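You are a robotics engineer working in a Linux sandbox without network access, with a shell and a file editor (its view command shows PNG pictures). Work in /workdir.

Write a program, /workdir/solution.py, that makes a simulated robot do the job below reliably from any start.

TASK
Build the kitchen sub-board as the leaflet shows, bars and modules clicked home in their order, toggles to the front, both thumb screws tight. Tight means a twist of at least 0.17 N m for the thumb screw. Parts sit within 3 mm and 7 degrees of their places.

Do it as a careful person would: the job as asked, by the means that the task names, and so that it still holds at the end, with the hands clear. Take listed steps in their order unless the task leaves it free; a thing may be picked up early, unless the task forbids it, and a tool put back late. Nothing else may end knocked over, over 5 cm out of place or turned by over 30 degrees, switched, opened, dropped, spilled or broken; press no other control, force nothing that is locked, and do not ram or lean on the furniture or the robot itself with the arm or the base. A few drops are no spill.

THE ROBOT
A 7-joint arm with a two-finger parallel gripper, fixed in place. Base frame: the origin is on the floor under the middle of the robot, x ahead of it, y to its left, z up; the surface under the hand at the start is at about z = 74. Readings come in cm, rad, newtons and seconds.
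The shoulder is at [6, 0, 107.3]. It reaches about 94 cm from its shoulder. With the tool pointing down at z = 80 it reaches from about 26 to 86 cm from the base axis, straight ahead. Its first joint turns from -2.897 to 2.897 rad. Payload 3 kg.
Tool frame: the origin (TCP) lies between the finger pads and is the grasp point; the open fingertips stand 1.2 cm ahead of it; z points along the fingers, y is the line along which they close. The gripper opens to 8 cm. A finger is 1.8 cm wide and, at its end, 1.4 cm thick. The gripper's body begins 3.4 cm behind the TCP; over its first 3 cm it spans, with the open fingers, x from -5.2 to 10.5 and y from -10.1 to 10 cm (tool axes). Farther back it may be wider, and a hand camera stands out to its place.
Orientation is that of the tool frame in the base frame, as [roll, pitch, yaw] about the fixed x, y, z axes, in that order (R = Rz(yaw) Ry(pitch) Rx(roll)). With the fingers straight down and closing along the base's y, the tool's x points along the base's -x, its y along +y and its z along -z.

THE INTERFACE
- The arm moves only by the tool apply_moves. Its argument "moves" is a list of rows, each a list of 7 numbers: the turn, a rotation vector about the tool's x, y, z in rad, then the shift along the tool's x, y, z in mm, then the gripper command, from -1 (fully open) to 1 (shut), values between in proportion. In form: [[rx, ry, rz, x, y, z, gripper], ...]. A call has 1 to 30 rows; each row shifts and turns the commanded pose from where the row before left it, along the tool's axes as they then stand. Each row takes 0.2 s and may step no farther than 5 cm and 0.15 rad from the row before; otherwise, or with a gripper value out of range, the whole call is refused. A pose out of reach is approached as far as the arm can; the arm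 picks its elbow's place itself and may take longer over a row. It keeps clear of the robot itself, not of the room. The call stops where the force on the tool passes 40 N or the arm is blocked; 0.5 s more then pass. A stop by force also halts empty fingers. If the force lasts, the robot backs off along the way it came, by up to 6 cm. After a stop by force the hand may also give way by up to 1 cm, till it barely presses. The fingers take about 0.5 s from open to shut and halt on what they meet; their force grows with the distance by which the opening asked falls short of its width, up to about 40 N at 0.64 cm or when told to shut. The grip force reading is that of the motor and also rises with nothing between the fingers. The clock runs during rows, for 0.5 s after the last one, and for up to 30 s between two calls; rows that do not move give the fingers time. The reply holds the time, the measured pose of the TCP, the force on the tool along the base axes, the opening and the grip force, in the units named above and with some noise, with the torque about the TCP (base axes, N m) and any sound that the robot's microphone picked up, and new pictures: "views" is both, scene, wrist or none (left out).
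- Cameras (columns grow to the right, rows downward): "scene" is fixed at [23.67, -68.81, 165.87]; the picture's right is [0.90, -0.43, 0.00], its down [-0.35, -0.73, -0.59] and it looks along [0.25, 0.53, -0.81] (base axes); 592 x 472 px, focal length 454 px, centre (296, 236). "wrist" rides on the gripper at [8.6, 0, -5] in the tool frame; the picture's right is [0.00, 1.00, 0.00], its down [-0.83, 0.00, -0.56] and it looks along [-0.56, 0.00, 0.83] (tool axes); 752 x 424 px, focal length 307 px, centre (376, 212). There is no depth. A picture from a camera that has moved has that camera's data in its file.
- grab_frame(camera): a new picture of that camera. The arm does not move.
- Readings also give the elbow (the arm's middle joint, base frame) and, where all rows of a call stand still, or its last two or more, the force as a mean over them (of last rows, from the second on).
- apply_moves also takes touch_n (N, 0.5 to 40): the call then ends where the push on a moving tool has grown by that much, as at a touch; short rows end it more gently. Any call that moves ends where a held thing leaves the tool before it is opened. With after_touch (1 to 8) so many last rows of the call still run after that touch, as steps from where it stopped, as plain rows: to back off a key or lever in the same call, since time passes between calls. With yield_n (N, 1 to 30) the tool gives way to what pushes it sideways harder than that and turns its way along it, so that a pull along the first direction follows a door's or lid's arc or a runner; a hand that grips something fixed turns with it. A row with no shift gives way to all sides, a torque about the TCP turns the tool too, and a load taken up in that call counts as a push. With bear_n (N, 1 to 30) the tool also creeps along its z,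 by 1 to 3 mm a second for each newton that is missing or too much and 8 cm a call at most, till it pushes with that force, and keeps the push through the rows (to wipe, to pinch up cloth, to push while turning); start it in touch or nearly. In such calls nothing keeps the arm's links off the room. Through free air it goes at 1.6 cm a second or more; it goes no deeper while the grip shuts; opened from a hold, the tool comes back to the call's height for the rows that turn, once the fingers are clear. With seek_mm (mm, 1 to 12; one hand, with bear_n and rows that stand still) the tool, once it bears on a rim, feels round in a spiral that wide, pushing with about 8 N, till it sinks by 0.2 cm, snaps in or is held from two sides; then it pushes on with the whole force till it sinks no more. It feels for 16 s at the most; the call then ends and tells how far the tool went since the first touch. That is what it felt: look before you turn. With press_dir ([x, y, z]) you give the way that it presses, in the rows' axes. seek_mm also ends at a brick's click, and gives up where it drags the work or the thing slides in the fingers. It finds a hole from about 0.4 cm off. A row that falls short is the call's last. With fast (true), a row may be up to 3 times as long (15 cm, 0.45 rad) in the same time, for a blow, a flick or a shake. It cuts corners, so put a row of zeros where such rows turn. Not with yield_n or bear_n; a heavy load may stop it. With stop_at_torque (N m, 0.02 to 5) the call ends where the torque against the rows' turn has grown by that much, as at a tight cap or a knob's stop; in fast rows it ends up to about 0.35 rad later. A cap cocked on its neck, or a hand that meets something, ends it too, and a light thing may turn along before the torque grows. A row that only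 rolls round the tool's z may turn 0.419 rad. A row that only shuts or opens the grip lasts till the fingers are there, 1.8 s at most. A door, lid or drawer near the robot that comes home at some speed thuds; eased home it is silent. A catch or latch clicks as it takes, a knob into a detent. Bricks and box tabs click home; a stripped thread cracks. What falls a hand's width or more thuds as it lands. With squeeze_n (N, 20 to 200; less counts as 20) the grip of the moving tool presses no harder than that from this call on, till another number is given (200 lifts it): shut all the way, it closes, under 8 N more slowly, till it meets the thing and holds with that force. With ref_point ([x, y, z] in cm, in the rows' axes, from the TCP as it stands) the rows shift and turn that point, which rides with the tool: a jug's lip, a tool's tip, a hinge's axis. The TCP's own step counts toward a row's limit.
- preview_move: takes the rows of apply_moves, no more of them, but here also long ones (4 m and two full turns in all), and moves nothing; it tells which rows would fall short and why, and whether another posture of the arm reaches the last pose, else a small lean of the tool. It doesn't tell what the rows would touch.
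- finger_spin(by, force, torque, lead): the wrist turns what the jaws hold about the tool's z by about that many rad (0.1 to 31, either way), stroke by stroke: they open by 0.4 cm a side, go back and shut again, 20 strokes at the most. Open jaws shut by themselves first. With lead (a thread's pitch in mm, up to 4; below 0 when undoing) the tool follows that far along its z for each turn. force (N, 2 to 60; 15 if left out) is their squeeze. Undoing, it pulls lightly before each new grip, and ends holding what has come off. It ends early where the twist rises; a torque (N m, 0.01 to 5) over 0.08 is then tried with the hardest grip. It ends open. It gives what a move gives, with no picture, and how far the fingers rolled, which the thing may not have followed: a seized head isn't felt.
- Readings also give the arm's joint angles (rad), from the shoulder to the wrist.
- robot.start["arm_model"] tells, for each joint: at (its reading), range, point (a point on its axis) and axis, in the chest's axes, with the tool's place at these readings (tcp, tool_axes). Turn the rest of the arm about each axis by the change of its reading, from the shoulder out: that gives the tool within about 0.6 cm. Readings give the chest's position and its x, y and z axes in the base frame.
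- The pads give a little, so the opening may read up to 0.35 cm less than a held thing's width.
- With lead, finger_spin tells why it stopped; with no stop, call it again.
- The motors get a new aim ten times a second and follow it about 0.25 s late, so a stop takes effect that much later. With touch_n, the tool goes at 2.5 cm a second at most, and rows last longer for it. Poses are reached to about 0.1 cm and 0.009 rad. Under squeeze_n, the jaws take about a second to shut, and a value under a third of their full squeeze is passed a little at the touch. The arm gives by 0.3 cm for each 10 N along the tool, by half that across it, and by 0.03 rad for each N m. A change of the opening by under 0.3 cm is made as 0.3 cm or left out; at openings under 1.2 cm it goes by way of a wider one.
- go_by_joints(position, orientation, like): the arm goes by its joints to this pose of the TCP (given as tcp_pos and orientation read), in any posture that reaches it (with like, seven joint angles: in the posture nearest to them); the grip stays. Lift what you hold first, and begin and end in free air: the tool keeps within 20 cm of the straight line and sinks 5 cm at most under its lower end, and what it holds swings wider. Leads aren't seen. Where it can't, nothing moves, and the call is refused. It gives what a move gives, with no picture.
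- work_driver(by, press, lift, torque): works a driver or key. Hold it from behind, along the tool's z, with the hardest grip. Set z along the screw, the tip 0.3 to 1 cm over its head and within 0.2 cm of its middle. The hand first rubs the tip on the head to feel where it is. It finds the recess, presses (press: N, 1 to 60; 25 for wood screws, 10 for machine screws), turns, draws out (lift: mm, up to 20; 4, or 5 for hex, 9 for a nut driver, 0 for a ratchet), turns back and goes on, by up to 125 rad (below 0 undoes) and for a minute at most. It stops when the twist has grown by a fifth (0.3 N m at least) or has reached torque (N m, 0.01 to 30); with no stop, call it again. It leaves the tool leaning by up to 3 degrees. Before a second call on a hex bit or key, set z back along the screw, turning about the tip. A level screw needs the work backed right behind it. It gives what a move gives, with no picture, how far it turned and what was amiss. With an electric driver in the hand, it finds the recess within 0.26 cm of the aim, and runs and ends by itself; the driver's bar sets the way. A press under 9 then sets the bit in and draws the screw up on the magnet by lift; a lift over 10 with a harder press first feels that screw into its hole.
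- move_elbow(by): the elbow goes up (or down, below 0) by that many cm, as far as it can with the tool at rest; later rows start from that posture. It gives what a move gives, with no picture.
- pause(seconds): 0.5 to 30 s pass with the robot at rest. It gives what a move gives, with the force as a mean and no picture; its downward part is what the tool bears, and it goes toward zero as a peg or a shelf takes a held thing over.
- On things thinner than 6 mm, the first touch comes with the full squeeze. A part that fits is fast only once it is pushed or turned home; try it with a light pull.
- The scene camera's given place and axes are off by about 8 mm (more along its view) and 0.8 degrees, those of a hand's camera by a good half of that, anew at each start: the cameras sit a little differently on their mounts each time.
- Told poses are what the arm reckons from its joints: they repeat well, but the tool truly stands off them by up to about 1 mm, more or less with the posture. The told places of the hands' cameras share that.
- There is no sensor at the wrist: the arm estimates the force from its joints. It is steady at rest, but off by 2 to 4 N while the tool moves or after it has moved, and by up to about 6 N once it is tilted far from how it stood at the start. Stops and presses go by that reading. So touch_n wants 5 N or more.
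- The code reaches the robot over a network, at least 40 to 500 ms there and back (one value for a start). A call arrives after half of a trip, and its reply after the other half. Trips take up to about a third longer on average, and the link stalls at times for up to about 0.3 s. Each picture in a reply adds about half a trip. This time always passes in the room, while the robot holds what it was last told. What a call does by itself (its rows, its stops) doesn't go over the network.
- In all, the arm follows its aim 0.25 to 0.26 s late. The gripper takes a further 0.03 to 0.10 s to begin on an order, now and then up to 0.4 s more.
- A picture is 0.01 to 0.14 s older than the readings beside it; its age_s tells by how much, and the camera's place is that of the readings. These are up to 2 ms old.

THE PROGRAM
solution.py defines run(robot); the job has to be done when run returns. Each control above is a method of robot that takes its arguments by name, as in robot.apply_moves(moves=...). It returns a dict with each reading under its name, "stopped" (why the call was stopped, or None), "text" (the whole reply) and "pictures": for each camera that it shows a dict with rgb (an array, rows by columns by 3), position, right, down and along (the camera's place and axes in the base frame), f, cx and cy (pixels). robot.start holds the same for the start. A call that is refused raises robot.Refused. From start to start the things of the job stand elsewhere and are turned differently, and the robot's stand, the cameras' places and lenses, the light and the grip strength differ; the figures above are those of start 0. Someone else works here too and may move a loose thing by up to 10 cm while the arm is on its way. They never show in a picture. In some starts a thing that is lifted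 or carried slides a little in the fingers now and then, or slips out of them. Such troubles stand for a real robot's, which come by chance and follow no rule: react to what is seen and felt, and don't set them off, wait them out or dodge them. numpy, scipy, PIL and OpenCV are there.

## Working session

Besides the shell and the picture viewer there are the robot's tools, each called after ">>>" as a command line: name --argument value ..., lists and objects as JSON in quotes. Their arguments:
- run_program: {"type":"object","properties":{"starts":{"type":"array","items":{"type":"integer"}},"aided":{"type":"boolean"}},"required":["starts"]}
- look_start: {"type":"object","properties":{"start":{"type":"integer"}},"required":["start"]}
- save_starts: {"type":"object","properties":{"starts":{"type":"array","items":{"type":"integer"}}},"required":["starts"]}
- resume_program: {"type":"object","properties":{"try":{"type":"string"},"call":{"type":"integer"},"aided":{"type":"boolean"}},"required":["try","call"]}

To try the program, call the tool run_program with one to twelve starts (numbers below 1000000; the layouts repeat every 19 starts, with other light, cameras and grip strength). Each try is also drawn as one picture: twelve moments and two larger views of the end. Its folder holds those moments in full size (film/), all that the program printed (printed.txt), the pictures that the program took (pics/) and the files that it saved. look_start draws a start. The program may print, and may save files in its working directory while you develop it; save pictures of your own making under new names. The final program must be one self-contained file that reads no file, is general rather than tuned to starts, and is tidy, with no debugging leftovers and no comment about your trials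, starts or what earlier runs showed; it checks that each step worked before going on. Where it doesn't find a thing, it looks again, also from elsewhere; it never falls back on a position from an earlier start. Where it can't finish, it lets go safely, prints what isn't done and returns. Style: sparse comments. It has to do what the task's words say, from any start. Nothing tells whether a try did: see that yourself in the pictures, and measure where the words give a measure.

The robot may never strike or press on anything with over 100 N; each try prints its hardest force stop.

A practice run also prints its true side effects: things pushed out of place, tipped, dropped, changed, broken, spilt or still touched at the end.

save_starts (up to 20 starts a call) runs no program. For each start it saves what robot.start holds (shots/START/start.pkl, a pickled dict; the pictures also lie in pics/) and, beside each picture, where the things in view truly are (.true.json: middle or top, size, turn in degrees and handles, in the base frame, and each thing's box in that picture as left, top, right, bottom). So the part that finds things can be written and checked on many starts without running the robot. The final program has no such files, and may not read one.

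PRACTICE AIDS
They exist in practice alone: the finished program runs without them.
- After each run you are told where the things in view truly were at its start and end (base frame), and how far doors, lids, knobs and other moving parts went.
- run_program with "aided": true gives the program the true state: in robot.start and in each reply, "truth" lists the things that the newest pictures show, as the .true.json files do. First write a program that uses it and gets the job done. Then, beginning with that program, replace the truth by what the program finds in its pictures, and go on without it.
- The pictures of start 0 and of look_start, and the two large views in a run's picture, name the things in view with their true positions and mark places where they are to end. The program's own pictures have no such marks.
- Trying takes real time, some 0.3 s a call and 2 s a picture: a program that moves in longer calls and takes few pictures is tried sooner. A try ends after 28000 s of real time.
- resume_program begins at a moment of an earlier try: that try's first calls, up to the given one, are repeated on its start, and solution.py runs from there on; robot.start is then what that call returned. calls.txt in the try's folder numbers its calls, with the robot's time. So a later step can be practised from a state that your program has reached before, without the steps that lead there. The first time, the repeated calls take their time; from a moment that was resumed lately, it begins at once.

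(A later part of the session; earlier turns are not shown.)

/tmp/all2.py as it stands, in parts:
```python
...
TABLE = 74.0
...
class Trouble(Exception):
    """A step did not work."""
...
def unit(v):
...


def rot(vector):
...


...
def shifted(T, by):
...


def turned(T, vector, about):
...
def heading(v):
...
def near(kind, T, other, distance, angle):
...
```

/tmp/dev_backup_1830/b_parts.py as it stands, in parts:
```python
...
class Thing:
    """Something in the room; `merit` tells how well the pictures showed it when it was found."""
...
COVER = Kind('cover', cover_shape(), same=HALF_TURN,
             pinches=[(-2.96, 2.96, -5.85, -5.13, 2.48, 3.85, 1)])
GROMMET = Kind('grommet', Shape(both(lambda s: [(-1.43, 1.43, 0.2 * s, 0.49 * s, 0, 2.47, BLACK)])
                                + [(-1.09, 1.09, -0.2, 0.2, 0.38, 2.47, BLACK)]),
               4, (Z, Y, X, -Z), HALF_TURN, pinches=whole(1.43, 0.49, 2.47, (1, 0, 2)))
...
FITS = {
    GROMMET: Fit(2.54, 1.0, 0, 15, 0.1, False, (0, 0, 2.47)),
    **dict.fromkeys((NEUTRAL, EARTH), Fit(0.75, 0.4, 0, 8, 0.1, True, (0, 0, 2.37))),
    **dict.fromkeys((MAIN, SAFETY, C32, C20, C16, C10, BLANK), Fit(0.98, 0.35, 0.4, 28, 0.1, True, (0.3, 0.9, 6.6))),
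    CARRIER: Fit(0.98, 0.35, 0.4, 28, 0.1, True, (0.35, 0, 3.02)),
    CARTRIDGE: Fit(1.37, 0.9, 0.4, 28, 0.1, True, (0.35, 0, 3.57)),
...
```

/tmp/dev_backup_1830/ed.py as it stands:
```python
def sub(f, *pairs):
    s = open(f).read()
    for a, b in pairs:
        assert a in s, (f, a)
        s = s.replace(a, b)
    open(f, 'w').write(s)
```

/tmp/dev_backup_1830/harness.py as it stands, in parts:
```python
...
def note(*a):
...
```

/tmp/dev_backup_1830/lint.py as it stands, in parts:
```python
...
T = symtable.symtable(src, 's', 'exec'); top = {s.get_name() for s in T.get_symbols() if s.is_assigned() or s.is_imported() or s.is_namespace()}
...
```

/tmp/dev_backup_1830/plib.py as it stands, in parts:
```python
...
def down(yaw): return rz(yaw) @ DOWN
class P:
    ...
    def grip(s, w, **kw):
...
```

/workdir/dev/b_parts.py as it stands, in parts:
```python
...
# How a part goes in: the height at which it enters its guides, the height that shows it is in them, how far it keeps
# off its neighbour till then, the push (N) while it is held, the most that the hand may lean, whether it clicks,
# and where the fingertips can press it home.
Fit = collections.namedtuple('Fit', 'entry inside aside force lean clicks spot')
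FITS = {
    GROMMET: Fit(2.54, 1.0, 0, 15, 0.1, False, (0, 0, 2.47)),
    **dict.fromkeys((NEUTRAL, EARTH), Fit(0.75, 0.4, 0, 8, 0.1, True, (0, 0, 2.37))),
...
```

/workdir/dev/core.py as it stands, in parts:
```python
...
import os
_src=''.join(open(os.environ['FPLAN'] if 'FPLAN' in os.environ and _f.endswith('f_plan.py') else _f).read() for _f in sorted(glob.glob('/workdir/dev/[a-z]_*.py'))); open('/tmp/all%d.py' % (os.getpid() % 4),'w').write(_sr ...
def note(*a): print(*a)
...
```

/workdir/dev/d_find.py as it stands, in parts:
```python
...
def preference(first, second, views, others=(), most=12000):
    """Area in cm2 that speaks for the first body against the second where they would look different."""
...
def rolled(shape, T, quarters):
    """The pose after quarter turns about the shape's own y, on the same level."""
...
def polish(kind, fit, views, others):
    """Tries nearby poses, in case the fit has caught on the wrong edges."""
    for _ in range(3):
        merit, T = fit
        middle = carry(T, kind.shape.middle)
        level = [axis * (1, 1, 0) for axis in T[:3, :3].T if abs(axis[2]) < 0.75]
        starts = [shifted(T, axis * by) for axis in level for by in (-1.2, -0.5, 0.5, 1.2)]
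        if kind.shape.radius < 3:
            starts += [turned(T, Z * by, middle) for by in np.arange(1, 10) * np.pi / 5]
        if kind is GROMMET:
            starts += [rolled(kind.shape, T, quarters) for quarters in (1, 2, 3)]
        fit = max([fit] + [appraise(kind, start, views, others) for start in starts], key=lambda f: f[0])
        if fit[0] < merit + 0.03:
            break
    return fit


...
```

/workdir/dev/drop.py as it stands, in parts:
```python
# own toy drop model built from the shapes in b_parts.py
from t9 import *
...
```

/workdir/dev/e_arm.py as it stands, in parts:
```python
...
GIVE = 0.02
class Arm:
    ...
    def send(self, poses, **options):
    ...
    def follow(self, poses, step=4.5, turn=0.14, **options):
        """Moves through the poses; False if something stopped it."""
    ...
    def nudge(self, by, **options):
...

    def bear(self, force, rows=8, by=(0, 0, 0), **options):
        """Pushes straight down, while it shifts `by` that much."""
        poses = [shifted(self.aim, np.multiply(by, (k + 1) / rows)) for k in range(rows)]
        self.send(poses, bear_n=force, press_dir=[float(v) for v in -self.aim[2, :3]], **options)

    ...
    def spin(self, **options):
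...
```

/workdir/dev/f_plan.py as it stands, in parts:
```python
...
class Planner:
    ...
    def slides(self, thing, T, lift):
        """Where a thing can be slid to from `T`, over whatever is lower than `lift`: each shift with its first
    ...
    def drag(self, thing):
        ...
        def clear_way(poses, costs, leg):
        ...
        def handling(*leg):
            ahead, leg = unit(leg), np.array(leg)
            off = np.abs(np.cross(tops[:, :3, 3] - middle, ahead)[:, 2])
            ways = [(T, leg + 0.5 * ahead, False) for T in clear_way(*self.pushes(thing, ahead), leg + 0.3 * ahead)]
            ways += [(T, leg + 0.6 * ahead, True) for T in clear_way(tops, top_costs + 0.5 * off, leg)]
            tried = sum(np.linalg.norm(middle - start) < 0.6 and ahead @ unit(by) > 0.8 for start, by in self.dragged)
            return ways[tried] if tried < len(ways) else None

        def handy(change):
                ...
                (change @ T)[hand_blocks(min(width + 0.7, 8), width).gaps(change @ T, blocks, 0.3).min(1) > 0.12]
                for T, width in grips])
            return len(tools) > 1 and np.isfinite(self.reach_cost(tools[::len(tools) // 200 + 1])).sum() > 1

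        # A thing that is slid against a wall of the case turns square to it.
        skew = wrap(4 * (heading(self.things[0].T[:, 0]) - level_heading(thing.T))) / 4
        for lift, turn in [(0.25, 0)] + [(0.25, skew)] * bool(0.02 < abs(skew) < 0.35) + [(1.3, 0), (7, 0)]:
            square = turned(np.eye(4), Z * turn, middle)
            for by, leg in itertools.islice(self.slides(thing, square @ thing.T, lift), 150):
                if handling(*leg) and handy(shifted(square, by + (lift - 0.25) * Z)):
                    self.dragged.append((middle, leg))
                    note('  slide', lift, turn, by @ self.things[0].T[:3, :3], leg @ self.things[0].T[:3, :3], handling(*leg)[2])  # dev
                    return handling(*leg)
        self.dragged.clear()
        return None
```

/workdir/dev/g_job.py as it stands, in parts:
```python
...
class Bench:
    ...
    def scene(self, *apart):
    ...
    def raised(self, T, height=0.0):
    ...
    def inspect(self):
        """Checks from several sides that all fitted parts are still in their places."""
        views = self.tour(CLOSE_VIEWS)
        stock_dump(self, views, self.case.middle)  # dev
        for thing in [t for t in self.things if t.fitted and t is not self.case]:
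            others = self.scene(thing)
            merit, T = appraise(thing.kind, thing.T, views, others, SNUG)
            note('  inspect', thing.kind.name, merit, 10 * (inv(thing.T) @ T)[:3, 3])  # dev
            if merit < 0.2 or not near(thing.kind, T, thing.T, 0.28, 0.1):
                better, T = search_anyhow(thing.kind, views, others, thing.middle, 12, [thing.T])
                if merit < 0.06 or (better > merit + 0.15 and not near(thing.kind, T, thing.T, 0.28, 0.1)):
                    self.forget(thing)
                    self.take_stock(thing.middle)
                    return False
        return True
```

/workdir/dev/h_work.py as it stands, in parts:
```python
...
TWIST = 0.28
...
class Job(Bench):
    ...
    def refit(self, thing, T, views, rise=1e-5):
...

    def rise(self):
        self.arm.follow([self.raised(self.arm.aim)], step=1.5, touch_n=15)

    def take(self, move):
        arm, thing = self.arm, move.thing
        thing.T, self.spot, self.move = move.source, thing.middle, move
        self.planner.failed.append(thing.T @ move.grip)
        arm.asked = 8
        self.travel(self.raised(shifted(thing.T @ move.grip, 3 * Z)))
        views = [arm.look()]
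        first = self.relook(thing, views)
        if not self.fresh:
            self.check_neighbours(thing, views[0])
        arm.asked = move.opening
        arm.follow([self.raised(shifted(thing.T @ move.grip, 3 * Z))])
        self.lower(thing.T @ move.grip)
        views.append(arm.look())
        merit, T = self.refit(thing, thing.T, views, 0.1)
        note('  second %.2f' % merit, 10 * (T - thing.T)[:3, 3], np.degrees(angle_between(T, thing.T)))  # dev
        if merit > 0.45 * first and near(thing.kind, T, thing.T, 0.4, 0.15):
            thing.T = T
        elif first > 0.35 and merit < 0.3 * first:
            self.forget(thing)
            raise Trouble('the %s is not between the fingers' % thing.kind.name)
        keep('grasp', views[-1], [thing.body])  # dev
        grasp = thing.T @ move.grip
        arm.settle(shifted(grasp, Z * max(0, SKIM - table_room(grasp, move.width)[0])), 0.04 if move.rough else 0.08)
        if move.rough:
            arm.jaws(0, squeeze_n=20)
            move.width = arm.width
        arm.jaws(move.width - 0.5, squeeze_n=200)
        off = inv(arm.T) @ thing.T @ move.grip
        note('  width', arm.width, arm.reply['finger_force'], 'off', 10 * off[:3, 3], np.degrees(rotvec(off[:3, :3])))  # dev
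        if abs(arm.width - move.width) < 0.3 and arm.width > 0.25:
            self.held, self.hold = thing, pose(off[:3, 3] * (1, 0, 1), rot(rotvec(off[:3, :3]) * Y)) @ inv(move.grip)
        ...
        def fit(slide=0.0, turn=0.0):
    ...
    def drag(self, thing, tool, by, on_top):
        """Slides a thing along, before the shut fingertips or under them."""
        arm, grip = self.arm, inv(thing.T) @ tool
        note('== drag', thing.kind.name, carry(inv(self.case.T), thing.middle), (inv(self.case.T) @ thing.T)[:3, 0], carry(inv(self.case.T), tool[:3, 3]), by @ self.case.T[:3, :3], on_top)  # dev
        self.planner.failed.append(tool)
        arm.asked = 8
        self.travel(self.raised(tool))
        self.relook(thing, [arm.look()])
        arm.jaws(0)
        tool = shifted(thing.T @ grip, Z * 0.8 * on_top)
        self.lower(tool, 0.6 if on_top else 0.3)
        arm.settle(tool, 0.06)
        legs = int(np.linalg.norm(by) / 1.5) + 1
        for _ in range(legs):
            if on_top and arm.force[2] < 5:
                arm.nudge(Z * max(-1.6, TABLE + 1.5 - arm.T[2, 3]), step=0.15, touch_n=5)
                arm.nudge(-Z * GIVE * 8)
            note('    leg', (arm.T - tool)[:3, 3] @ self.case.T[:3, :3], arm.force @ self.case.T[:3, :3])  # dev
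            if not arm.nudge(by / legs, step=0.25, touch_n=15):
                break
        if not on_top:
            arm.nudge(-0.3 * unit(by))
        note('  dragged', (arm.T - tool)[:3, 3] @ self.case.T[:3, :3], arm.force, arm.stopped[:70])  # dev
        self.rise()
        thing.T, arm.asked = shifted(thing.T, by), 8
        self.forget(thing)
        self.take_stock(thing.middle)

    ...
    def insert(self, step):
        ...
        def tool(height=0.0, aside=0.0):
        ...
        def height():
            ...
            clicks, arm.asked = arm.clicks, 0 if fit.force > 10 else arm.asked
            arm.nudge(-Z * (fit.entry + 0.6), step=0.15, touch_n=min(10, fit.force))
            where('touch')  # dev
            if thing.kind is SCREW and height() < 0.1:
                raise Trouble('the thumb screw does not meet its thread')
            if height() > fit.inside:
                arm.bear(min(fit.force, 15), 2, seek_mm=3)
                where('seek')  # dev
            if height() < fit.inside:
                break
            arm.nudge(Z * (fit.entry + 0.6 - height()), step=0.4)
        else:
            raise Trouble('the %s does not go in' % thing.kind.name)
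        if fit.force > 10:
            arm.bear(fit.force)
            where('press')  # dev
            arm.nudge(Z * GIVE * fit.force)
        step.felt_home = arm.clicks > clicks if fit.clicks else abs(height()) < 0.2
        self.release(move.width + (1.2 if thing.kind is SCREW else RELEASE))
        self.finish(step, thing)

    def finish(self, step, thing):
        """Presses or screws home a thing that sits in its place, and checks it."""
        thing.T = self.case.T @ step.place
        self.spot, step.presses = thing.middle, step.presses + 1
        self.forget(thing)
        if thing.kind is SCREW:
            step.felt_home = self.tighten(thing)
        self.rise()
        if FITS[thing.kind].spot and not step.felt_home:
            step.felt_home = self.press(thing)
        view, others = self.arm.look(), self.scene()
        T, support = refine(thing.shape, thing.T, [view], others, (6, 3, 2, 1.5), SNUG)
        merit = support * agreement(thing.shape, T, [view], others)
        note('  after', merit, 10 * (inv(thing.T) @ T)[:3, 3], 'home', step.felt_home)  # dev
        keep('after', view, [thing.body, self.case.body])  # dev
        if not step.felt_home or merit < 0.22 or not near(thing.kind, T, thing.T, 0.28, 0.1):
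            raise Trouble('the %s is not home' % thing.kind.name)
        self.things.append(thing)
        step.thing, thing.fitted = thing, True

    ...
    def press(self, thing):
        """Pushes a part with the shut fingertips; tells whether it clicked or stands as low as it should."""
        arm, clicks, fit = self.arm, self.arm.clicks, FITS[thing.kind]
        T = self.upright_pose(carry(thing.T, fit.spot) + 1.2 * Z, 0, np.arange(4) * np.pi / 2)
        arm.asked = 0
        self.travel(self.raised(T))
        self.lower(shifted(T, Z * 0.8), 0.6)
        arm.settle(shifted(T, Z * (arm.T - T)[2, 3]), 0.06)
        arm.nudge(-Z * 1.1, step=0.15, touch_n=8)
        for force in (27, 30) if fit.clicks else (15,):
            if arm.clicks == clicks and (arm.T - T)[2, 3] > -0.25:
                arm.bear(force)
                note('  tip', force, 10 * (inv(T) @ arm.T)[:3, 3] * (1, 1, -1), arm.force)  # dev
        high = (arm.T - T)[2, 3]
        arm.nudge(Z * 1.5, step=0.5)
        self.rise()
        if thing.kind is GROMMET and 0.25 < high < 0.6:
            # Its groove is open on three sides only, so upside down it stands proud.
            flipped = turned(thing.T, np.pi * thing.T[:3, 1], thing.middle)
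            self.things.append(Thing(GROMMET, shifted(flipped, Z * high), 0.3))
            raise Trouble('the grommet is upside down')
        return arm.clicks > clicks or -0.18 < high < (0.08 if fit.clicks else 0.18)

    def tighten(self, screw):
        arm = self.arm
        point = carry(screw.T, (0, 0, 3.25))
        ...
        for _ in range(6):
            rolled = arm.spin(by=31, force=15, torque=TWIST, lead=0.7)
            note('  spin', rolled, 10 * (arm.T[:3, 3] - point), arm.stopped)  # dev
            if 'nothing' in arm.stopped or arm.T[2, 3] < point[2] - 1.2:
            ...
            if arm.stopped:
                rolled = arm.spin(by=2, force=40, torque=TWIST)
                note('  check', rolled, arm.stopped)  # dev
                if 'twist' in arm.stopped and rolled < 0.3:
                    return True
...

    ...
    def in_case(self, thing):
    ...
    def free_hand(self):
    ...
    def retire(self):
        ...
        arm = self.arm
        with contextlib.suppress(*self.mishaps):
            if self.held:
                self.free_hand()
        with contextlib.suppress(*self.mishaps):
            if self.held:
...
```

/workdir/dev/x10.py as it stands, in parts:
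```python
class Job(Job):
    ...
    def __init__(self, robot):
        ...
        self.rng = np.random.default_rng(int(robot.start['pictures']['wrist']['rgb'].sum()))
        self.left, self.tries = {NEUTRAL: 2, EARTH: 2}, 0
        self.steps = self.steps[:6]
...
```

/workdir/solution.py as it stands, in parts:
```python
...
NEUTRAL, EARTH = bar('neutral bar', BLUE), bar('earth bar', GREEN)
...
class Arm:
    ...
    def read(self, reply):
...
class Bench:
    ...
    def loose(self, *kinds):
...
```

```bash
cd /workdir/dev; rm -rf /tmp/dev_backup_2040; mkdir /tmp/dev_backup_2040; cp [a-z]_*.py /tmp/dev_backup_2040/; python - <<'E'
from ed import sub
sub('d_find.py', ('for quarters in (1, 2, 3)]', 'for quarters in (1, 3)]'))
sub('b_parts.py',
('''# off its neighbour till then, the push (N) while it is held, the most that the hand may lean, whether it clicks,
# and where the fingertips can press it home.
Fit = collections.namedtuple('Fit', 'entry inside aside force lean clicks spot')''',
'''# off its neighbour till then, the push (N) while it is held, the most that the hand may lean, whether it clicks,
# where the fingertips can press it home, and the least merit that it has in a picture once it is there.
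Fit = collections.namedtuple('Fit', 'entry inside aside force lean clicks spot merit', defaults=[0.22])'''),
('GROMMET: Fit(2.54, 1.0, 0, 15, 0.1, False, (0, 0, 2.47)),', 'GROMMET: Fit(2.54, 1.0, 0, 15, 0.1, False, (0, 0, 2.47), 0.4),'))
sub('e_arm.py',
('''    def bear(self, force, rows=8, by=(0, 0, 0), **options):
        """Pushes straight down, while it shifts `by` that much."""
        poses = [shifted(self.aim, np.multiply(by, (k + 1) / rows)) for k in range(rows)]
        self.send(poses, bear_n=force,''', '''    def bear(self, force, rows=8, **options):
        """Pushes straight down."""
        self.send([self.aim] * rows, bear_n=force,'''))
sub('g_job.py', ('if merit < 0.2 or not near(thing.kind, T, thing.T, 0.28, 0.1):', 'if merit < FITS[thing.kind].merit or not near(thing.kind, T, thing.T, 0.28, 0.1):'))
sub('h_work.py',
('''    def rise(self):
        self.arm.follow([self.raised(self.arm.aim)], step=1.5, touch_n=15)
''', '''    def rise(self):
        """Goes straight up, and gives way to the side where the hand rubs on something."""
        arm = self.arm
        for force in (15, 15, 25, 35):
            if arm.follow([self.raised(arm.aim)], step=1.5, touch_n=force) or not arm.stopped:
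                return
            note('  rubs', arm.T[:3, 3], arm.force)  # dev
            arm.nudge(0.2 * rot(Z * heading(arm.force))[:, 0])
        raise Trouble('the hand is caught')

    def check_edge(self, grommet, views):
        """A grommet looks much the same on any of its four edges; close pictures along its groove tell which."""
        shape, others = grommet.shape, self.scene(grommet)
        fits = [self.refit(grommet, rolled(shape, grommet.T, quarters), views) for quarters in range(4)]
        gains = [preference((shape, T), (shape, fits[0][1]), views, others) + 3 * (m - fits[0][0]) for m, T in fits]
        note('  edge', np.array(gains))  # dev
        if max(gains) > 0.38:
            grommet.T = fits[np.argmax(gains)][1]
            raise Trouble('the grommet stands on another edge')
'''),
('''        grasp = thing.T @ move.grip
''', '''        if thing.kind is GROMMET and abs(move.grip[1, 1]) > 0.9 and abs(thing.T[2, 1]) < 0.1 and not self.in_case(thing):
            self.check_edge(thing, views)
        grasp = thing.T @ move.grip
'''),
('''        for _ in range(legs):
            if on_top and arm.force[2] < 5:
                arm.nudge(Z * max(-1.6, TABLE + 1.5 - arm.T[2, 3]), step=0.15, touch_n=5)
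                arm.nudge(-Z * GIVE * 8)
''', '''        for depth in [1.6] + [0.6] * (legs - 1):
            if on_top and arm.force[2] < 5:
                if arm.nudge(Z * max(-depth, TABLE + 1.5 - arm.T[2, 3]), step=0.15, touch_n=5):
                    break
                arm.nudge(-Z * GIVE * 8)
'''),
('''step=0.25, touch_n=15):
                break
        if not on_top:
            arm.nudge(-0.3 * unit(by))
''', '''step=0.15, touch_n=14):
                break
        arm.nudge(0.5 * on_top * Z - 0.3 * unit(by))
'''),
('''            if height() < fit.inside:
                break
''', '''            if height() < fit.inside and np.linalg.norm((arm.T - tool())[:2, 3]) < 0.45:
                break
'''),
('''        step.felt_home = arm.clicks > clicks if fit.clicks else abs(height()) < 0.2
''', '''        step.felt_home = arm.clicks > clicks if fit.clicks else thing.kind is COVER and abs(height()) < 0.2
'''),
('''merit < 0.22 or not near(thing.kind, T, thing.T, 0.28, 0.1):
            raise''', '''merit < FITS[thing.kind].merit or not near(thing.kind, T, thing.T, 0.28, 0.1):
            raise'''),
('''        if thing.kind is GROMMET and 0.25 < high < 0.6:
            # Its groove is open on three sides only, so upside down it stands proud.
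            flipped = turned(thing.T, np.pi * thing.T[:3, 1], thing.middle)
            self.things.append(Thing(GROMMET, shifted(flipped, Z * high), 0.3))
            raise Trouble('the grommet is upside down')
        return arm.clicks > clicks or -0.18 < high < (0.08 if fit.clicks else 0.18)
''', '''        if thing.kind is GROMMET and 0.24 < high < 0.6:
            # On any but its lower edge it stands proud.
            self.things.append(Thing(GROMMET, shifted(rolled(thing.shape, thing.T, 2), Z * high), 0.3))
            raise Trouble('the grommet is the wrong way up')
        return arm.clicks > clicks or -0.2 < high < (0.08 if fit.clicks else 0.24)
'''),
('''        with contextlib.suppress(*self.mishaps):
            if self.held:
                self.free_hand()
''', '''        with contextlib.suppress(*self.mishaps):
            self.free_hand()
'''),
('''            rolled = arm.spin(by=31, force=15, torque=TWIST, lead=0.7)
            note('  spin', rolled,''', '''            arm.spin(by=31, force=15, torque=TWIST, lead=0.7)
            note('  spin', arm.reply.get('fingers rolled'),'''),
('''                rolled = arm.spin(by=2, force=40, torque=TWIST)
                note('  check', rolled, arm.stopped)  # dev
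                if 'twist' in arm.stopped and rolled < 0.3:''', '''                further = arm.spin(by=2, force=40, torque=TWIST)
                note('  check', further, arm.stopped)  # dev
                if 'twist' in arm.stopped and further < 0.3:'''))
sub('f_plan.py',
('''            ways += [(T, leg + 0.6 * ahead, True) for T in clear_way(tops, top_costs + 0.5 * off, leg)]
''', '''            # Under the fingertips a thing lags behind, so they go farther where there is room.
            shifts = [leg + extra * ahead for extra in (min(np.linalg.norm(leg), 2) + 0.5, 0.5, 0)]
            ways += itertools.islice(((T, by, True) for by in shifts for T in clear_way(tops, top_costs + off / 2, by)), 1)
'''),
('''            for by, leg in itertools.islice(self.slides(thing, square @ thing.T, lift), 150):
                if handling(*leg) and handy(shifted(square, by + (lift - 0.25) * Z)):
''', '''            slides = [s for s in itertools.islice(self.slides(thing, square @ thing.T, lift), 150) if handling(*s[1])]
            for by, leg in sorted(slides, key=lambda s: handling(*s[1])[2] or (s[0] != s[1]).any()):
                if handy(shifted(square, by + (lift - 0.25) * Z)):
'''))
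E
python final.py; python lint.py; cat t31.py | head -70; grep -n "rolled" [a-z]_*.py | cut -c1-140
```

```text
2448 lines; longest 123
unused def run
attrs never read set()
from toy import *
cases = sum((pickle.load(open('/tmp/drops%s.pkl' % k, 'rb')) for k in sys.argv[1].split(',')), []); part, parts = int(sys.argv[2]), int(sys.argv[3]); only = eval(sys.argv[4]) if len(sys.argv) > 4 else None
for i, (s, n, T) in enumerate(cases):
    if i % parts != part or only is not None and i not in only: continue
    rng = np.random.default_rng(i); P, case, st = stage(s, n); th = Thing(st.kind, T); P.things.append(th); t = time.time(); out = []
    head = '%d %s %s %s t%.0f' % (i, st.kind.name[:5], carry(inv(case) @ T, st.kind.shape.middle).round(1), upname(T), np.degrees(np.arccos(np.abs(T[2, :3]).max())))
    for k in range(10):
        m = P.direct(th, case @ st.place) or P.aside(th); dr = None
        if hasattr(P, 'rescue') and not m: m, dr = P.rescue(th)
        if m and m.thing is not th: out.append('other ok'); break
        if m:
            res, T = take(P, case, m, rng); out.append('%s:%s' % ('R' if m.rough else 'G', res))
            if res == 'ok': break
            P.failed.append(m.source @ m.grip); th.T = T; continue
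        dr = dr or (None if os.environ.get("ND") else P.drag(th))
        if not dr: out.append('NONE'); break
        P.failed.append(dr[0]); before = th.middle; th.T = drag(P, case, th, *dr, rng); out.append('PD'[dr[2]] + '%.1f/%.1f' % (np.linalg.norm(th.middle - before), np.linalg.norm(dr[1])))
    print(head, ' '.join(out), 'GOOD' if out[-1].endswith('ok') else 'BAD', '%.0fs' % (time.time() - t), flush=True)
d_find.py:258:def rolled(shape, T, quarters):
d_find.py:274:            starts += [rolled(kind.shape, T, quarters) for quarters in (1, 3)]
e_arm.py:249:        return self.reply.get('fingers rolled', 0.0)
f_plan.py:180:        """Joints near their limits cost more, and so does a wrist that is straight or rolled far, since it may flip."""
h_work.py:91:        fits = [self.refit(grommet, rolled(shape, grommet.T, quarters), views) for quarters in range(4)]
h_work.py:338:            self.things.append(Thing(GROMMET, shifted(rolled(thing.shape, thing.T, 2), Z * high), 0.3))
h_work.py:355:            note('  spin', arm.reply.get('fingers rolled'), 10 * (arm.T[:3, 3] - point), arm.stopped)  # dev
```

```bash
cd /workdir/dev; awk 'length > 120 {print FILENAME": "FNR": "length}' ../solution.py; python - <<'E'
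from ed import sub
sub('f_plan.py', ('''            shifts = [leg + extra * ahead for extra in (min(np.linalg.norm(leg), 2) + 0.5, 0.5, 0)]
            ways += itertools.islice(((T, by, True) for by in shifts for T in clear_way(tops, top_costs + off / 2, by)), 1)
''', '''            shifts = [leg + extra * ahead for extra in (min(np.linalg.norm(leg), 2) + 0.5, 0.5, 0)]
            drags = ((T, by, True) for by in shifts for T in clear_way(tops, top_costs + off / 2, by))
            ways += itertools.islice(drags, 1)
'''))
sub('h_work.py', ('''        if thing.kind is GROMMET and abs(move.grip[1, 1]) > 0.9 and abs(thing.T[2, 1]) < 0.1 and not self.in_case(thing):
''', '''        if thing.kind is GROMMET and move.width < 1.5 and abs(thing.T[2, 1]) < 0.1 and not self.in_case(thing):
'''))
E
python final.py; python lint.py; export OMP_NUM_THREADS=1 OPENBLAS_NUM_THREADS=1; (timeout 560 python t31.py 4 0 2 > /tmp/a0.txt 2>&1 & timeout 560 python t31.py 4 1 2 > /tmp/a1.txt 2>&1; wait); grep -hv slide /tmp/a0.txt /tmp/a1.txt | cut -c1-170; cat x7.py
```

```text
../solution.py: 1702: 123
../solution.py: 2113: 121
2449 lines; longest 120
unused def run
attrs never read set()
0 neutr [ 2.8 -6.2  2.3] y t0 R:ok GOOD 8s
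2 neutr [ 1.4 -5.6  2.3] -y t0 D1.0/1.3 R:ok GOOD 19s
4 neutr [ 6.8 -6.2  2.3] y t0 R:ok GOOD 9s
6 neutr [-2.1 -5.3  2.3] y t0 D0.5/1.7 R:ok GOOD 26s
8 neutr [ 0.2 -6.2  2.3] y t0 R:ok GOOD 9s
10 neutr [-4.9 -5.3  2.3] y t0 D2.5/2.9 D5.8/5.9 R:ok GOOD 40s
12 neutr [ 0.7 -5.5  2.3] y t0 D0.7/2.1 R:ok GOOD 40s
14 neutr [-1.  -5.5  2.3] y t0 D2.2/2.9 R:ok GOOD 24s
16 neutr [ 3.8 -5.2  2.4] y t6 R:ok GOOD 6s
18 neutr [ 2.4 -5.4  2.3] y t0 D0.7/1.7 R:ok GOOD 23s
20 neutr [ 0.8 -5.6  2.3] y t0 P6.1/6.5 R:ok GOOD 21s
22 neutr [-3.5 -5.4  2.3] y t0 D2.6/2.9 R:ok GOOD 41s
1 neutr [-6.9 -5.4  2.3] -y t0 D5.8/5.9 D2.5/2.9 R:ok GOOD 70s
3 neutr [-1.  -5.8  2.3] y t0 D1.0/1.3 R:ok GOOD 23s
5 neutr [-4.2 -6.1  2.3] y t0 D1.3/2.9 R:ok GOOD 43s
7 neutr [-1.6 -4.9  2.3] y t0 D1.6/1.6 R:ok GOOD 24s
9 neutr [-1.2 -5.2  2.3] y t0 D0.5/1.7 R:ok GOOD 17s
11 neutr [ 6.1 -6.4  2.3] y t0 D1.6/3.7 R:ok GOOD 20s
13 neutr [-1.8 -4.9  2.3] y t5 P6.3/6.5 R:ok GOOD 27s
15 neutr [-3.9 -6.1  2.3] y t0 P6.1/6.5 D1.6/4.1 R:ok GOOD 46s
17 neutr [ 0.7 -5.3  2.3] y t0 D1.6/1.7 R:ok GOOD 18s
19 neutr [-2.7 -5.8  2.3] y t0 D0.7/1.1 R:ok GOOD 17s
21 neutr [-1.4 -6.3  2.3] y t0 R:ok GOOD 9s
23 neutr [ 0.4 -6.   2.3] y t0 P2.4/2.7 D1.3/2.1 R:ok GOOD 49s
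class Job(Job):
    """Drops grommets and bars into the case again and again, and ends after the bars."""
    def __init__(self, robot):
        super().__init__(robot)
        self.rng = np.random.default_rng(int(robot.start['pictures']['wrist']['rgb'].sum()))
        self.doomed = {0: 1, 1: 1, 2: 1, 3: 1, 4: 4, 5: 4}
        self.steps = self.steps[:6]
    def travel(self, goal):
        n = sum(s.done for s in self.steps)
        if self.held and self.move.final and self.doomed.get(n):
            self.doomed[n] -= 1; self.steps[n].moves = 0; rng, arm = self.rng, self.arm
            p = self.steps[n].place[:3, 3] * (1, 0.8, 0) + np.r_[rng.normal(0, 1.3, 2), 0] if rng.random() < 0.7 else np.r_[rng.uniform(-9, 9), rng.uniform(-6, 6), 0]
            T = self.raised(self.case.T @ pose(p, rot(Z * rng.normal(0, 0.2)) @ rot(X * rng.normal(0, 0.25))) @ inv(self.hold))
            super().travel(T); arm.nudge(-Z * rng.uniform(0, 3.5)); arm.least = 0.0; arm.jaws(arm.width + 1.5)
            raise Trouble('DROPPED %s' % self.held.kind.name)
        super().travel(goal)
```

```bash
cd /workdir/dev; cat mk.sh; python - <<'E'
s = open('x10.py').read().replace('{NEUTRAL: 2, EARTH: 2}', '{NEUTRAL: 1, EARTH: 1}')
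s += '''

class Job(Job):
    """Also misjudges each grommet's edge at first, and is blind to that for some takes."""
    def __init__(self, robot):
        super().__init__(robot)
        self.lies, self.blind = {0: (1, 0), 1: (1, 1), 2: (2, 2), 3: (3, 2)}, 0
    def advance(self, step):
        n = self.steps.index(step)
        if n in self.lies:
            k, self.blind = self.lies.pop(n); goal = self.case.T @ step.place
            self.victim = min(self.loose(GROMMET), key=lambda t: np.linalg.norm(t.middle - goal[:3, 3]))
            self.victim.T = rolled(GROMMET.shape, self.victim.T, k); note('LIE', k, self.blind)
        hidden = [t for t in self.loose(GROMMET) if t.T[2, 2] > 0.9 and t is not self.victim and self.victim in self.things and not self.victim.fitted] if n < 4 else []
        for t in hidden: t.fitted = True
        self.hidden = hidden
        try: return super().advance(step)
        finally: self.unhide()
    def unhide(self):
        for t in self.hidden: t.fitted = False
        self.hidden = []
    def take(self, move):
        self.unhide(); super().take(move)
    def check_edge(self, grommet, views):
        if self.blind: self.blind -= 1; note('  blind')
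        else: super().check_edge(grommet, views)
'''
open('x11.py', 'w').write(s)
E
./mk.sh x11.py; python -c "import ast; ast.parse(open('/workdir/solution.py').read())"
```

```text
#!/bin/bash
cd /workdir/dev; cat [a-z]_*.py harness.py $1 > ../solution.py; python -m py_compile ../solution.py
```

>>> run_program --starts '[9,71,73,5,14]'

```text
start 9: the program ran to its end; ended at 3170 s after 914 calls; force stops 0; side effects: board grommet2 on the floor; picture: runs/043_start9/film.png
truly, at the start (base frame, cm): cable grommet middle [40.4, 29.0, 75.2], turned -139.0 degrees; cable grommet middle [55.3, 14.3, 75.2], turned 125.0 degrees; cable grommet middle [62.1, 13.9, 75.2], turned -78.0 degrees; cable grommet middle [65.1, 35.4, 75.2], turned 50.0 degrees; board cover middle [82.3, 28.0, 75.9], turned -38.0 degrees; ten amp breaker middle [44.0, 65.0, 77.7], turned -37.0 degrees; twenty amp breaker middle [39.5, 66.7, 77.7], turned -49.0 degrees; sixteen amp breaker middle [37.6, 70.4, 77.7], turned -40.0 degrees; thirty-two amp breaker middle [33.3, 73.9, 77.7], turned -48.0 degrees; blank module middle [31.7, 79.6, 77.3], turned -41.0 degrees; sixteen amp breaker middle [29.2, 83.9, 77.7], turned -32.0 degrees; twenty amp breaker middle [35.5, 54.4, 77.7], turned -51.0 degrees; main switch module middle [31.6, 60.5, 77.7], turned -48.0 degrees; safety switch module middle [22.7, 66.5, 77.7], turned -16.0 degrees; surge arrester carrier middle [31.4, 43.5, 74.9], turned -111.0 degrees; surge cartridge middle [12.8, 80.5, 74.9], turned 32.0 degrees
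truly, at the end (base frame, cm): cable grommet middle [42.3, 43.1, 76.9], turned -45.0 degrees; cable grommet middle [53.9, 54.6, 76.9], turned -45.0 degrees; cable grommet middle [50.1, 35.3, 76.9], turned -45.0 degrees; board cover middle [82.3, 28.0, 75.9], turned -38.0 degrees; twenty amp breaker middle [70.7, 10.1, 77.7], turned 180.0 degrees; thirty-two amp breaker middle [33.3, 73.9, 77.7], turned -48.0 degrees; blank module middle [31.7, 79.6, 77.3], turned -41.0 degrees; sixteen amp breaker middle [29.2, 83.9, 77.7], turned -32.0 degrees; twenty amp breaker middle [35.5, 54.4, 77.7], turned -51.0 degrees; main switch module middle [31.6, 60.5, 77.7], turned -48.0 degrees; safety switch module middle [22.7, 66.5, 77.7], turned -16.0 degrees; surge arrester carrier middle [31.4, 43.5, 74.9], turned -111.0 degrees; surge cartridge middle [12.8, 80.5, 74.9], turned 32.0 degrees; neutral bar middle [53.4, 21.7, 75.2], turned -54.0 degrees; earth bar middle [59.4, 23.0, 74.7], turned 120.0 degrees; thumb screw middle [14.9, 60.0, 76.1], turned -131.0 degrees
Looking again (grommet): the grommet stands on another edge.
Looking again (grommet): the grommet does not come with the fingers.
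Looking again (grommet): the grommet stands on another edge.
Looking again (grommet): it slipped out of the fingers.
Looking again (grommet): the grommet has been moved.
Looking again (grommet): the grommet is not in sight.
Looking again (grommet): the grommet is not in sight.
Stopped: the grommet is not in sight.
Not done: grommet, neutral bar, earth bar.
914 real 2151s cpu 745s 673 MB

start 71: the program ran to its end; ended at 2780 s after 1111 calls; force stops 4, the hardest at 40 N; side effects: none; picture: runs/043_start71/film.png
truly, at the start (base frame, cm): cable grommet middle [43.1, -6.3, 75.2], turned 27.0 degrees; cable grommet middle [45.3, -37.9, 75.2], turned -93.0 degrees; cable grommet middle [39.0, -18.6, 75.2], turned -18.0 degrees; cable grommet middle [39.4, -11.4, 75.2], turned 96.0 degrees; board cover middle [65.1, -35.6, 75.9], turned -96.0 degrees; ten amp breaker middle [74.9, 21.1, 77.7], turned -57.0 degrees; twenty amp breaker middle [65.1, 25.3, 77.7], turned -73.0 degrees; sixteen amp breaker middle [75.9, 28.4, 77.7], turned -120.0 degrees; thirty-two amp breaker middle [77.2, 37.5, 77.7], turned -123.0 degrees; blank module middle [65.0, 37.7, 74.9], turned -107.0 degrees; sixteen amp breaker middle [78.7, 47.8, 77.7], turned -62.0 degrees; twenty amp breaker middle [50.4, 24.8, 77.7], turned -81.0 degrees; main switch module middle [51.4, 32.1, 75.8], turned -95.0 degrees; safety switch module middle [54.1, 40.6, 77.7], turned -92.0 degrees; surge arrester carrier middle [63.9, 56.9, 74.9], turned -104.0 degrees; surge cartridge middle [52.1, 48.3, 74.9], turned 0.0 degrees
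truly, at the end (base frame, cm): cable grommet middle [50.4, 10.5, 76.9], turned 90.0 degrees; cable grommet middle [66.7, -0.5, 76.9], turned -90.0 degrees; cable grommet middle [66.7, 10.5, 76.9], turned -90.0 degrees; cable grommet middle [50.4, -0.6, 76.9], turned 90.0 degrees; board cover middle [65.7, -36.0, 75.9], turned -95.0 degrees; ten amp breaker middle [74.9, 21.1, 77.7], turned -57.0 degrees; twenty amp breaker middle [65.1, 25.3, 77.7], turned -73.0 degrees; sixteen amp breaker middle [75.9, 28.4, 77.7], turned -120.0 degrees; thirty-two amp breaker middle [77.2, 37.5, 77.7], turned -123.0 degrees; blank module middle [65.0, 37.7, 74.9], turned -107.0 degrees; sixteen amp breaker middle [78.7, 47.8, 77.7], turned -62.0 degrees; twenty amp breaker middle [50.4, 24.8, 77.7], turned -81.0 degrees; main switch module middle [51.4, 32.1, 75.8], turned -95.0 degrees; safety switch module middle [54.1, 40.6, 77.7], turned -92.0 degrees; surge arrester carrier middle [63.9, 56.9, 74.9], turned -104.0 degrees; surge cartridge middle [52.1, 48.3, 74.9], turned 0.0 degrees
Looking again (grommet): the grommet stands on another edge.
Looking again (grommet): the grommet stands on another edge.
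Looking again (grommet): the grommet stands on another edge.
Looking again (grommet): the grommet stands on another edge.
Looking again (grommet): the grommet is the wrong way up.
Looking again (grommet): the grommet is the wrong way up.
Looking again (grommet): the grommet stands on another edge.
Looking again (neutral bar): DROPPED on table.
Looking again (neutral bar): DROPPED in channel.
Looking again (earth bar): DROPPED on table.
Looking again (earth bar): DROPPED on table.
Looking again (earth bar): DROPPED in channel.
The sub-board is built.
1111 real 1718s cpu 385s 657 MB

start 73: the program ran to its end; ended at 3463 s after 1174 calls; force stops 3, the hardest at 40 N; side effects: none; picture: runs/043_start73/film.png
truly, at the start (base frame, cm): cable grommet middle [39.5, 23.3, 75.2], turned -107.0 degrees; cable grommet middle [64.6, 43.2, 75.2], turned -2.0 degrees; cable grommet middle [58.0, 21.0, 75.2], turned 42.0 degrees; cable grommet middle [62.6, 4.2, 75.2], turned 41.0 degrees; board cover middle [83.8, 24.7, 75.9], turned 42.0 degrees; ten amp breaker middle [34.8, 54.6, 77.7], turned -33.0 degrees; twenty amp breaker middle [36.4, 64.5, 77.7], turned -39.0 degrees; sixteen amp breaker middle [28.0, 62.0, 77.7], turned -42.0 degrees; thirty-two amp breaker middle [33.7, 75.8, 77.7], turned -28.0 degrees; blank module middle [25.9, 77.1, 77.3], turned -14.0 degrees; sixteen amp breaker middle [18.2, 78.2, 77.7], turned -43.0 degrees; twenty amp breaker middle [24.8, 42.0, 77.7], turned -35.0 degrees; main switch module middle [24.1, 51.9, 77.7], turned -41.0 degrees; safety switch module middle [14.1, 62.8, 75.8], turned -110.0 degrees; surge arrester carrier middle [43.7, 61.6, 74.9], turned -59.0 degrees; surge cartridge middle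 [31.4, 31.5, 74.9], turned 21.0 degrees
truly, at the end (base frame, cm): cable grommet middle [54.6, 39.7, 76.9], turned -45.0 degrees; cable grommet middle [43.0, 28.2, 76.9], turned 135.0 degrees; cable grommet middle [35.3, 36.0, 76.9], turned 135.0 degrees; cable grommet middle [46.8, 47.5, 76.9], turned 135.0 degrees; board cover middle [83.8, 24.7, 75.9], turned 42.0 degrees; ten amp breaker middle [34.8, 54.6, 77.7], turned -33.0 degrees; twenty amp breaker middle [36.4, 64.5, 77.7], turned -39.0 degrees; sixteen amp breaker middle [28.0, 62.0, 77.7], turned -42.0 degrees; twenty amp breaker middle [24.8, 42.0, 77.7], turned -35.0 degrees; main switch module middle [24.1, 51.9, 77.7], turned -41.0 degrees; safety switch module middle [14.1, 62.8, 75.8], turned -110.0 degrees; surge arrester carrier middle [43.7, 61.6, 74.9], turned -59.0 degrees; surge cartridge middle [31.4, 31.5, 74.9], turned 21.0 degrees; neutral bar middle [45.1, 45.9, 76.8], turned 135.0 degrees; earth bar middle [52.7, 38.3, 76.8], turned -45.0 degrees; thumb screw middle [5.9, 56.2, 76.1], turned -118.0 degrees
Looking again (grommet): the grommet stands on another edge.
Looking again (grommet): it slipped out of the fingers.
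Looking again (grommet): the grommet stands on another edge.
Looking again (grommet): the grommet is the wrong way up.
Looking again (grommet): the grommet stands on another edge.
Looking again (neutral bar): DROPPED on table.
Looking again (neutral bar): DROPPED in channel.
Looking again (earth bar): DROPPED in channel.
The sub-board is built.
1174 real 2528s cpu 842s 660 MB

start 5: the program ran to its end; ended at 2542 s after 903 calls; force stops 2, the hardest at 40 N; side effects: none; picture: runs/043_start5/film.png
truly, at the start (base frame, cm): cable grommet middle [49.8, -0.7, 75.2], turned 17.0 degrees; cable grommet middle [30.8, 26.1, 75.2], turned 159.0 degrees; cable grommet middle [30.9, 16.1, 75.2], turned -116.0 degrees; cable grommet middle [49.9, 25.2, 75.2], turned -129.0 degrees; board cover middle [72.1, 24.2, 75.9], turned 148.0 degrees; ten amp breaker middle [26.7, 61.7, 77.7], turned -54.0 degrees; twenty amp breaker middle [18.4, 59.7, 77.7], turned -42.0 degrees; sixteen amp breaker middle [9.6, 61.9, 77.7], turned -13.0 degrees; thirty-two amp breaker middle [24.4, 69.3, 77.7], turned -61.0 degrees; blank module middle [13.9, 74.4, 74.9], turned -60.0 degrees; sixteen amp breaker middle [6.8, 81.8, 77.7], turned -54.0 degrees; twenty amp breaker middle [16.2, 50.8, 77.7], turned -46.0 degrees; main switch module middle [11.4, 39.9, 77.7], turned -44.0 degrees; safety switch module middle [6.0, 44.9, 77.7], turned -53.0 degrees; surge arrester carrier middle [-10.5, 69.0, 74.9], turned -21.0 degrees; surge cartridge middle [19.9, 30.7, 74.9], turned -3.0 degrees
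truly, at the end (base frame, cm): cable grommet middle [36.2, 51.0, 76.9], turned 135.0 degrees; cable grommet middle [24.7, 39.5, 76.9], turned -45.0 degrees; cable grommet middle [32.5, 31.7, 76.9], turned -45.0 degrees; cable grommet middle [44.0, 43.3, 76.9], turned 135.0 degrees; board cover middle [72.2, 24.4, 75.9], turned 148.0 degrees; ten amp breaker middle [26.7, 61.7, 77.7], turned -54.0 degrees; twenty amp breaker middle [18.4, 59.7, 77.7], turned -42.0 degrees; sixteen amp breaker middle [9.6, 61.9, 77.7], turned -13.0 degrees; thirty-two amp breaker middle [24.4, 69.3, 77.7], turned -61.0 degrees; blank module middle [13.9, 74.4, 74.9], turned -60.0 degrees; sixteen amp breaker middle [6.8, 81.8, 77.7], turned -54.0 degrees; twenty amp breaker middle [16.2, 50.8, 77.7], turned -46.0 degrees; main switch module middle [11.4, 39.9, 77.7], turned -44.0 degrees; safety switch module middle [6.0, 44.9, 77.7], turned -53.0 degrees; surge arrester carrier middle [-10.5, 69.0, 74.9], turned -21.0 degrees; surge cartridge middle [19.9, 30.7, 74.9], turned -3.0 degrees
Looking again (grommet): the grommet stands on another edge.
Looking again (grommet): the grommet stands on another edge.
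Looking again (grommet): the grommet does not go in.
Looking again (grommet): the grommet stands on another edge.
Looking again (neutral bar): DROPPED on table.
Looking again (neutral bar): DROPPED in channel.
Looking again (neutral bar): the neutral bar does not come with the fingers.
Looking again (earth bar): DROPPED on table.
Looking again (earth bar): DROPPED in channel.
The sub-board is built.
903 real 1735s cpu 456s 659 MB

start 14: the program ran to its end; ended at 3511 s after 1296 calls; force stops 9, the hardest at 40 N; side effects: none; picture: runs/043_start14/film.png
truly, at the start (base frame, cm): cable grommet middle [43.1, -6.3, 75.2], turned 27.0 degrees; cable grommet middle [45.3, -37.9, 75.2], turned -93.0 degrees; cable grommet middle [39.0, -18.5, 75.2], turned -18.0 degrees; cable grommet middle [39.4, -11.3, 75.2], turned 96.0 degrees; board cover middle [65.1, -35.5, 75.9], turned -96.0 degrees; ten amp breaker middle [74.9, 21.1, 77.7], turned -57.0 degrees; twenty amp breaker middle [65.1, 25.4, 77.7], turned -73.0 degrees; sixteen amp breaker middle [75.8, 28.4, 77.7], turned -120.0 degrees; thirty-two amp breaker middle [77.2, 37.5, 77.7], turned -123.0 degrees; blank module middle [64.9, 37.7, 74.9], turned -107.0 degrees; sixteen amp breaker middle [78.7, 47.9, 77.7], turned -62.0 degrees; twenty amp breaker middle [50.4, 24.8, 77.7], turned -81.0 degrees; main switch module middle [51.4, 32.2, 75.8], turned -95.0 degrees; safety switch module middle [54.1, 40.6, 77.7], turned -92.0 degrees; surge arrester carrier middle [63.9, 56.9, 74.9], turned -104.0 degrees; surge cartridge middle [52.0, 48.3, 74.9], turned 0.0 degrees
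truly, at the end (base frame, cm): cable grommet middle [50.4, 10.5, 76.9], turned 90.0 degrees; cable grommet middle [66.7, 10.5, 76.9], turned 90.0 degrees; cable grommet middle [50.4, -0.5, 76.9], turned -90.0 degrees; cable grommet middle [66.7, -0.5, 76.9], turned 90.0 degrees; board cover middle [65.1, -35.5, 75.9], turned -96.0 degrees; ten amp breaker middle [74.9, 21.1, 77.7], turned -57.0 degrees; twenty amp breaker middle [65.1, 25.4, 77.7], turned -73.0 degrees; sixteen amp breaker middle [75.8, 28.4, 77.7], turned -120.0 degrees; thirty-two amp breaker middle [77.2, 37.5, 77.7], turned -123.0 degrees; blank module middle [64.9, 37.7, 74.9], turned -107.0 degrees; sixteen amp breaker middle [78.7, 47.9, 77.7], turned -62.0 degrees; twenty amp breaker middle [50.4, 24.8, 77.7], turned -81.0 degrees; main switch module middle [51.4, 32.2, 75.8], turned -95.0 degrees; safety switch module middle [54.1, 40.6, 77.7], turned -92.0 degrees; surge arrester carrier middle [63.9, 56.9, 74.9], turned -104.0 degrees; surge cartridge middle [52.0, 48.3, 74.9], turned 0.0 degrees
Looking again (grommet): the grommet stands on another edge.
Looking again (grommet): the grommet is the wrong way up.
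Looking again (grommet): the grommet is the wrong way up.
Looking again (neutral bar): it slipped out of the fingers.
Looking again (neutral bar): DROPPED in channel.
Looking again (earth bar): DROPPED on table.
Looking again (earth bar): DROPPED in channel.
Looking again (earth bar): the earth bar cannot be taken.
The sub-board is built.
1296 real 2523s cpu 896s 667 MB
```

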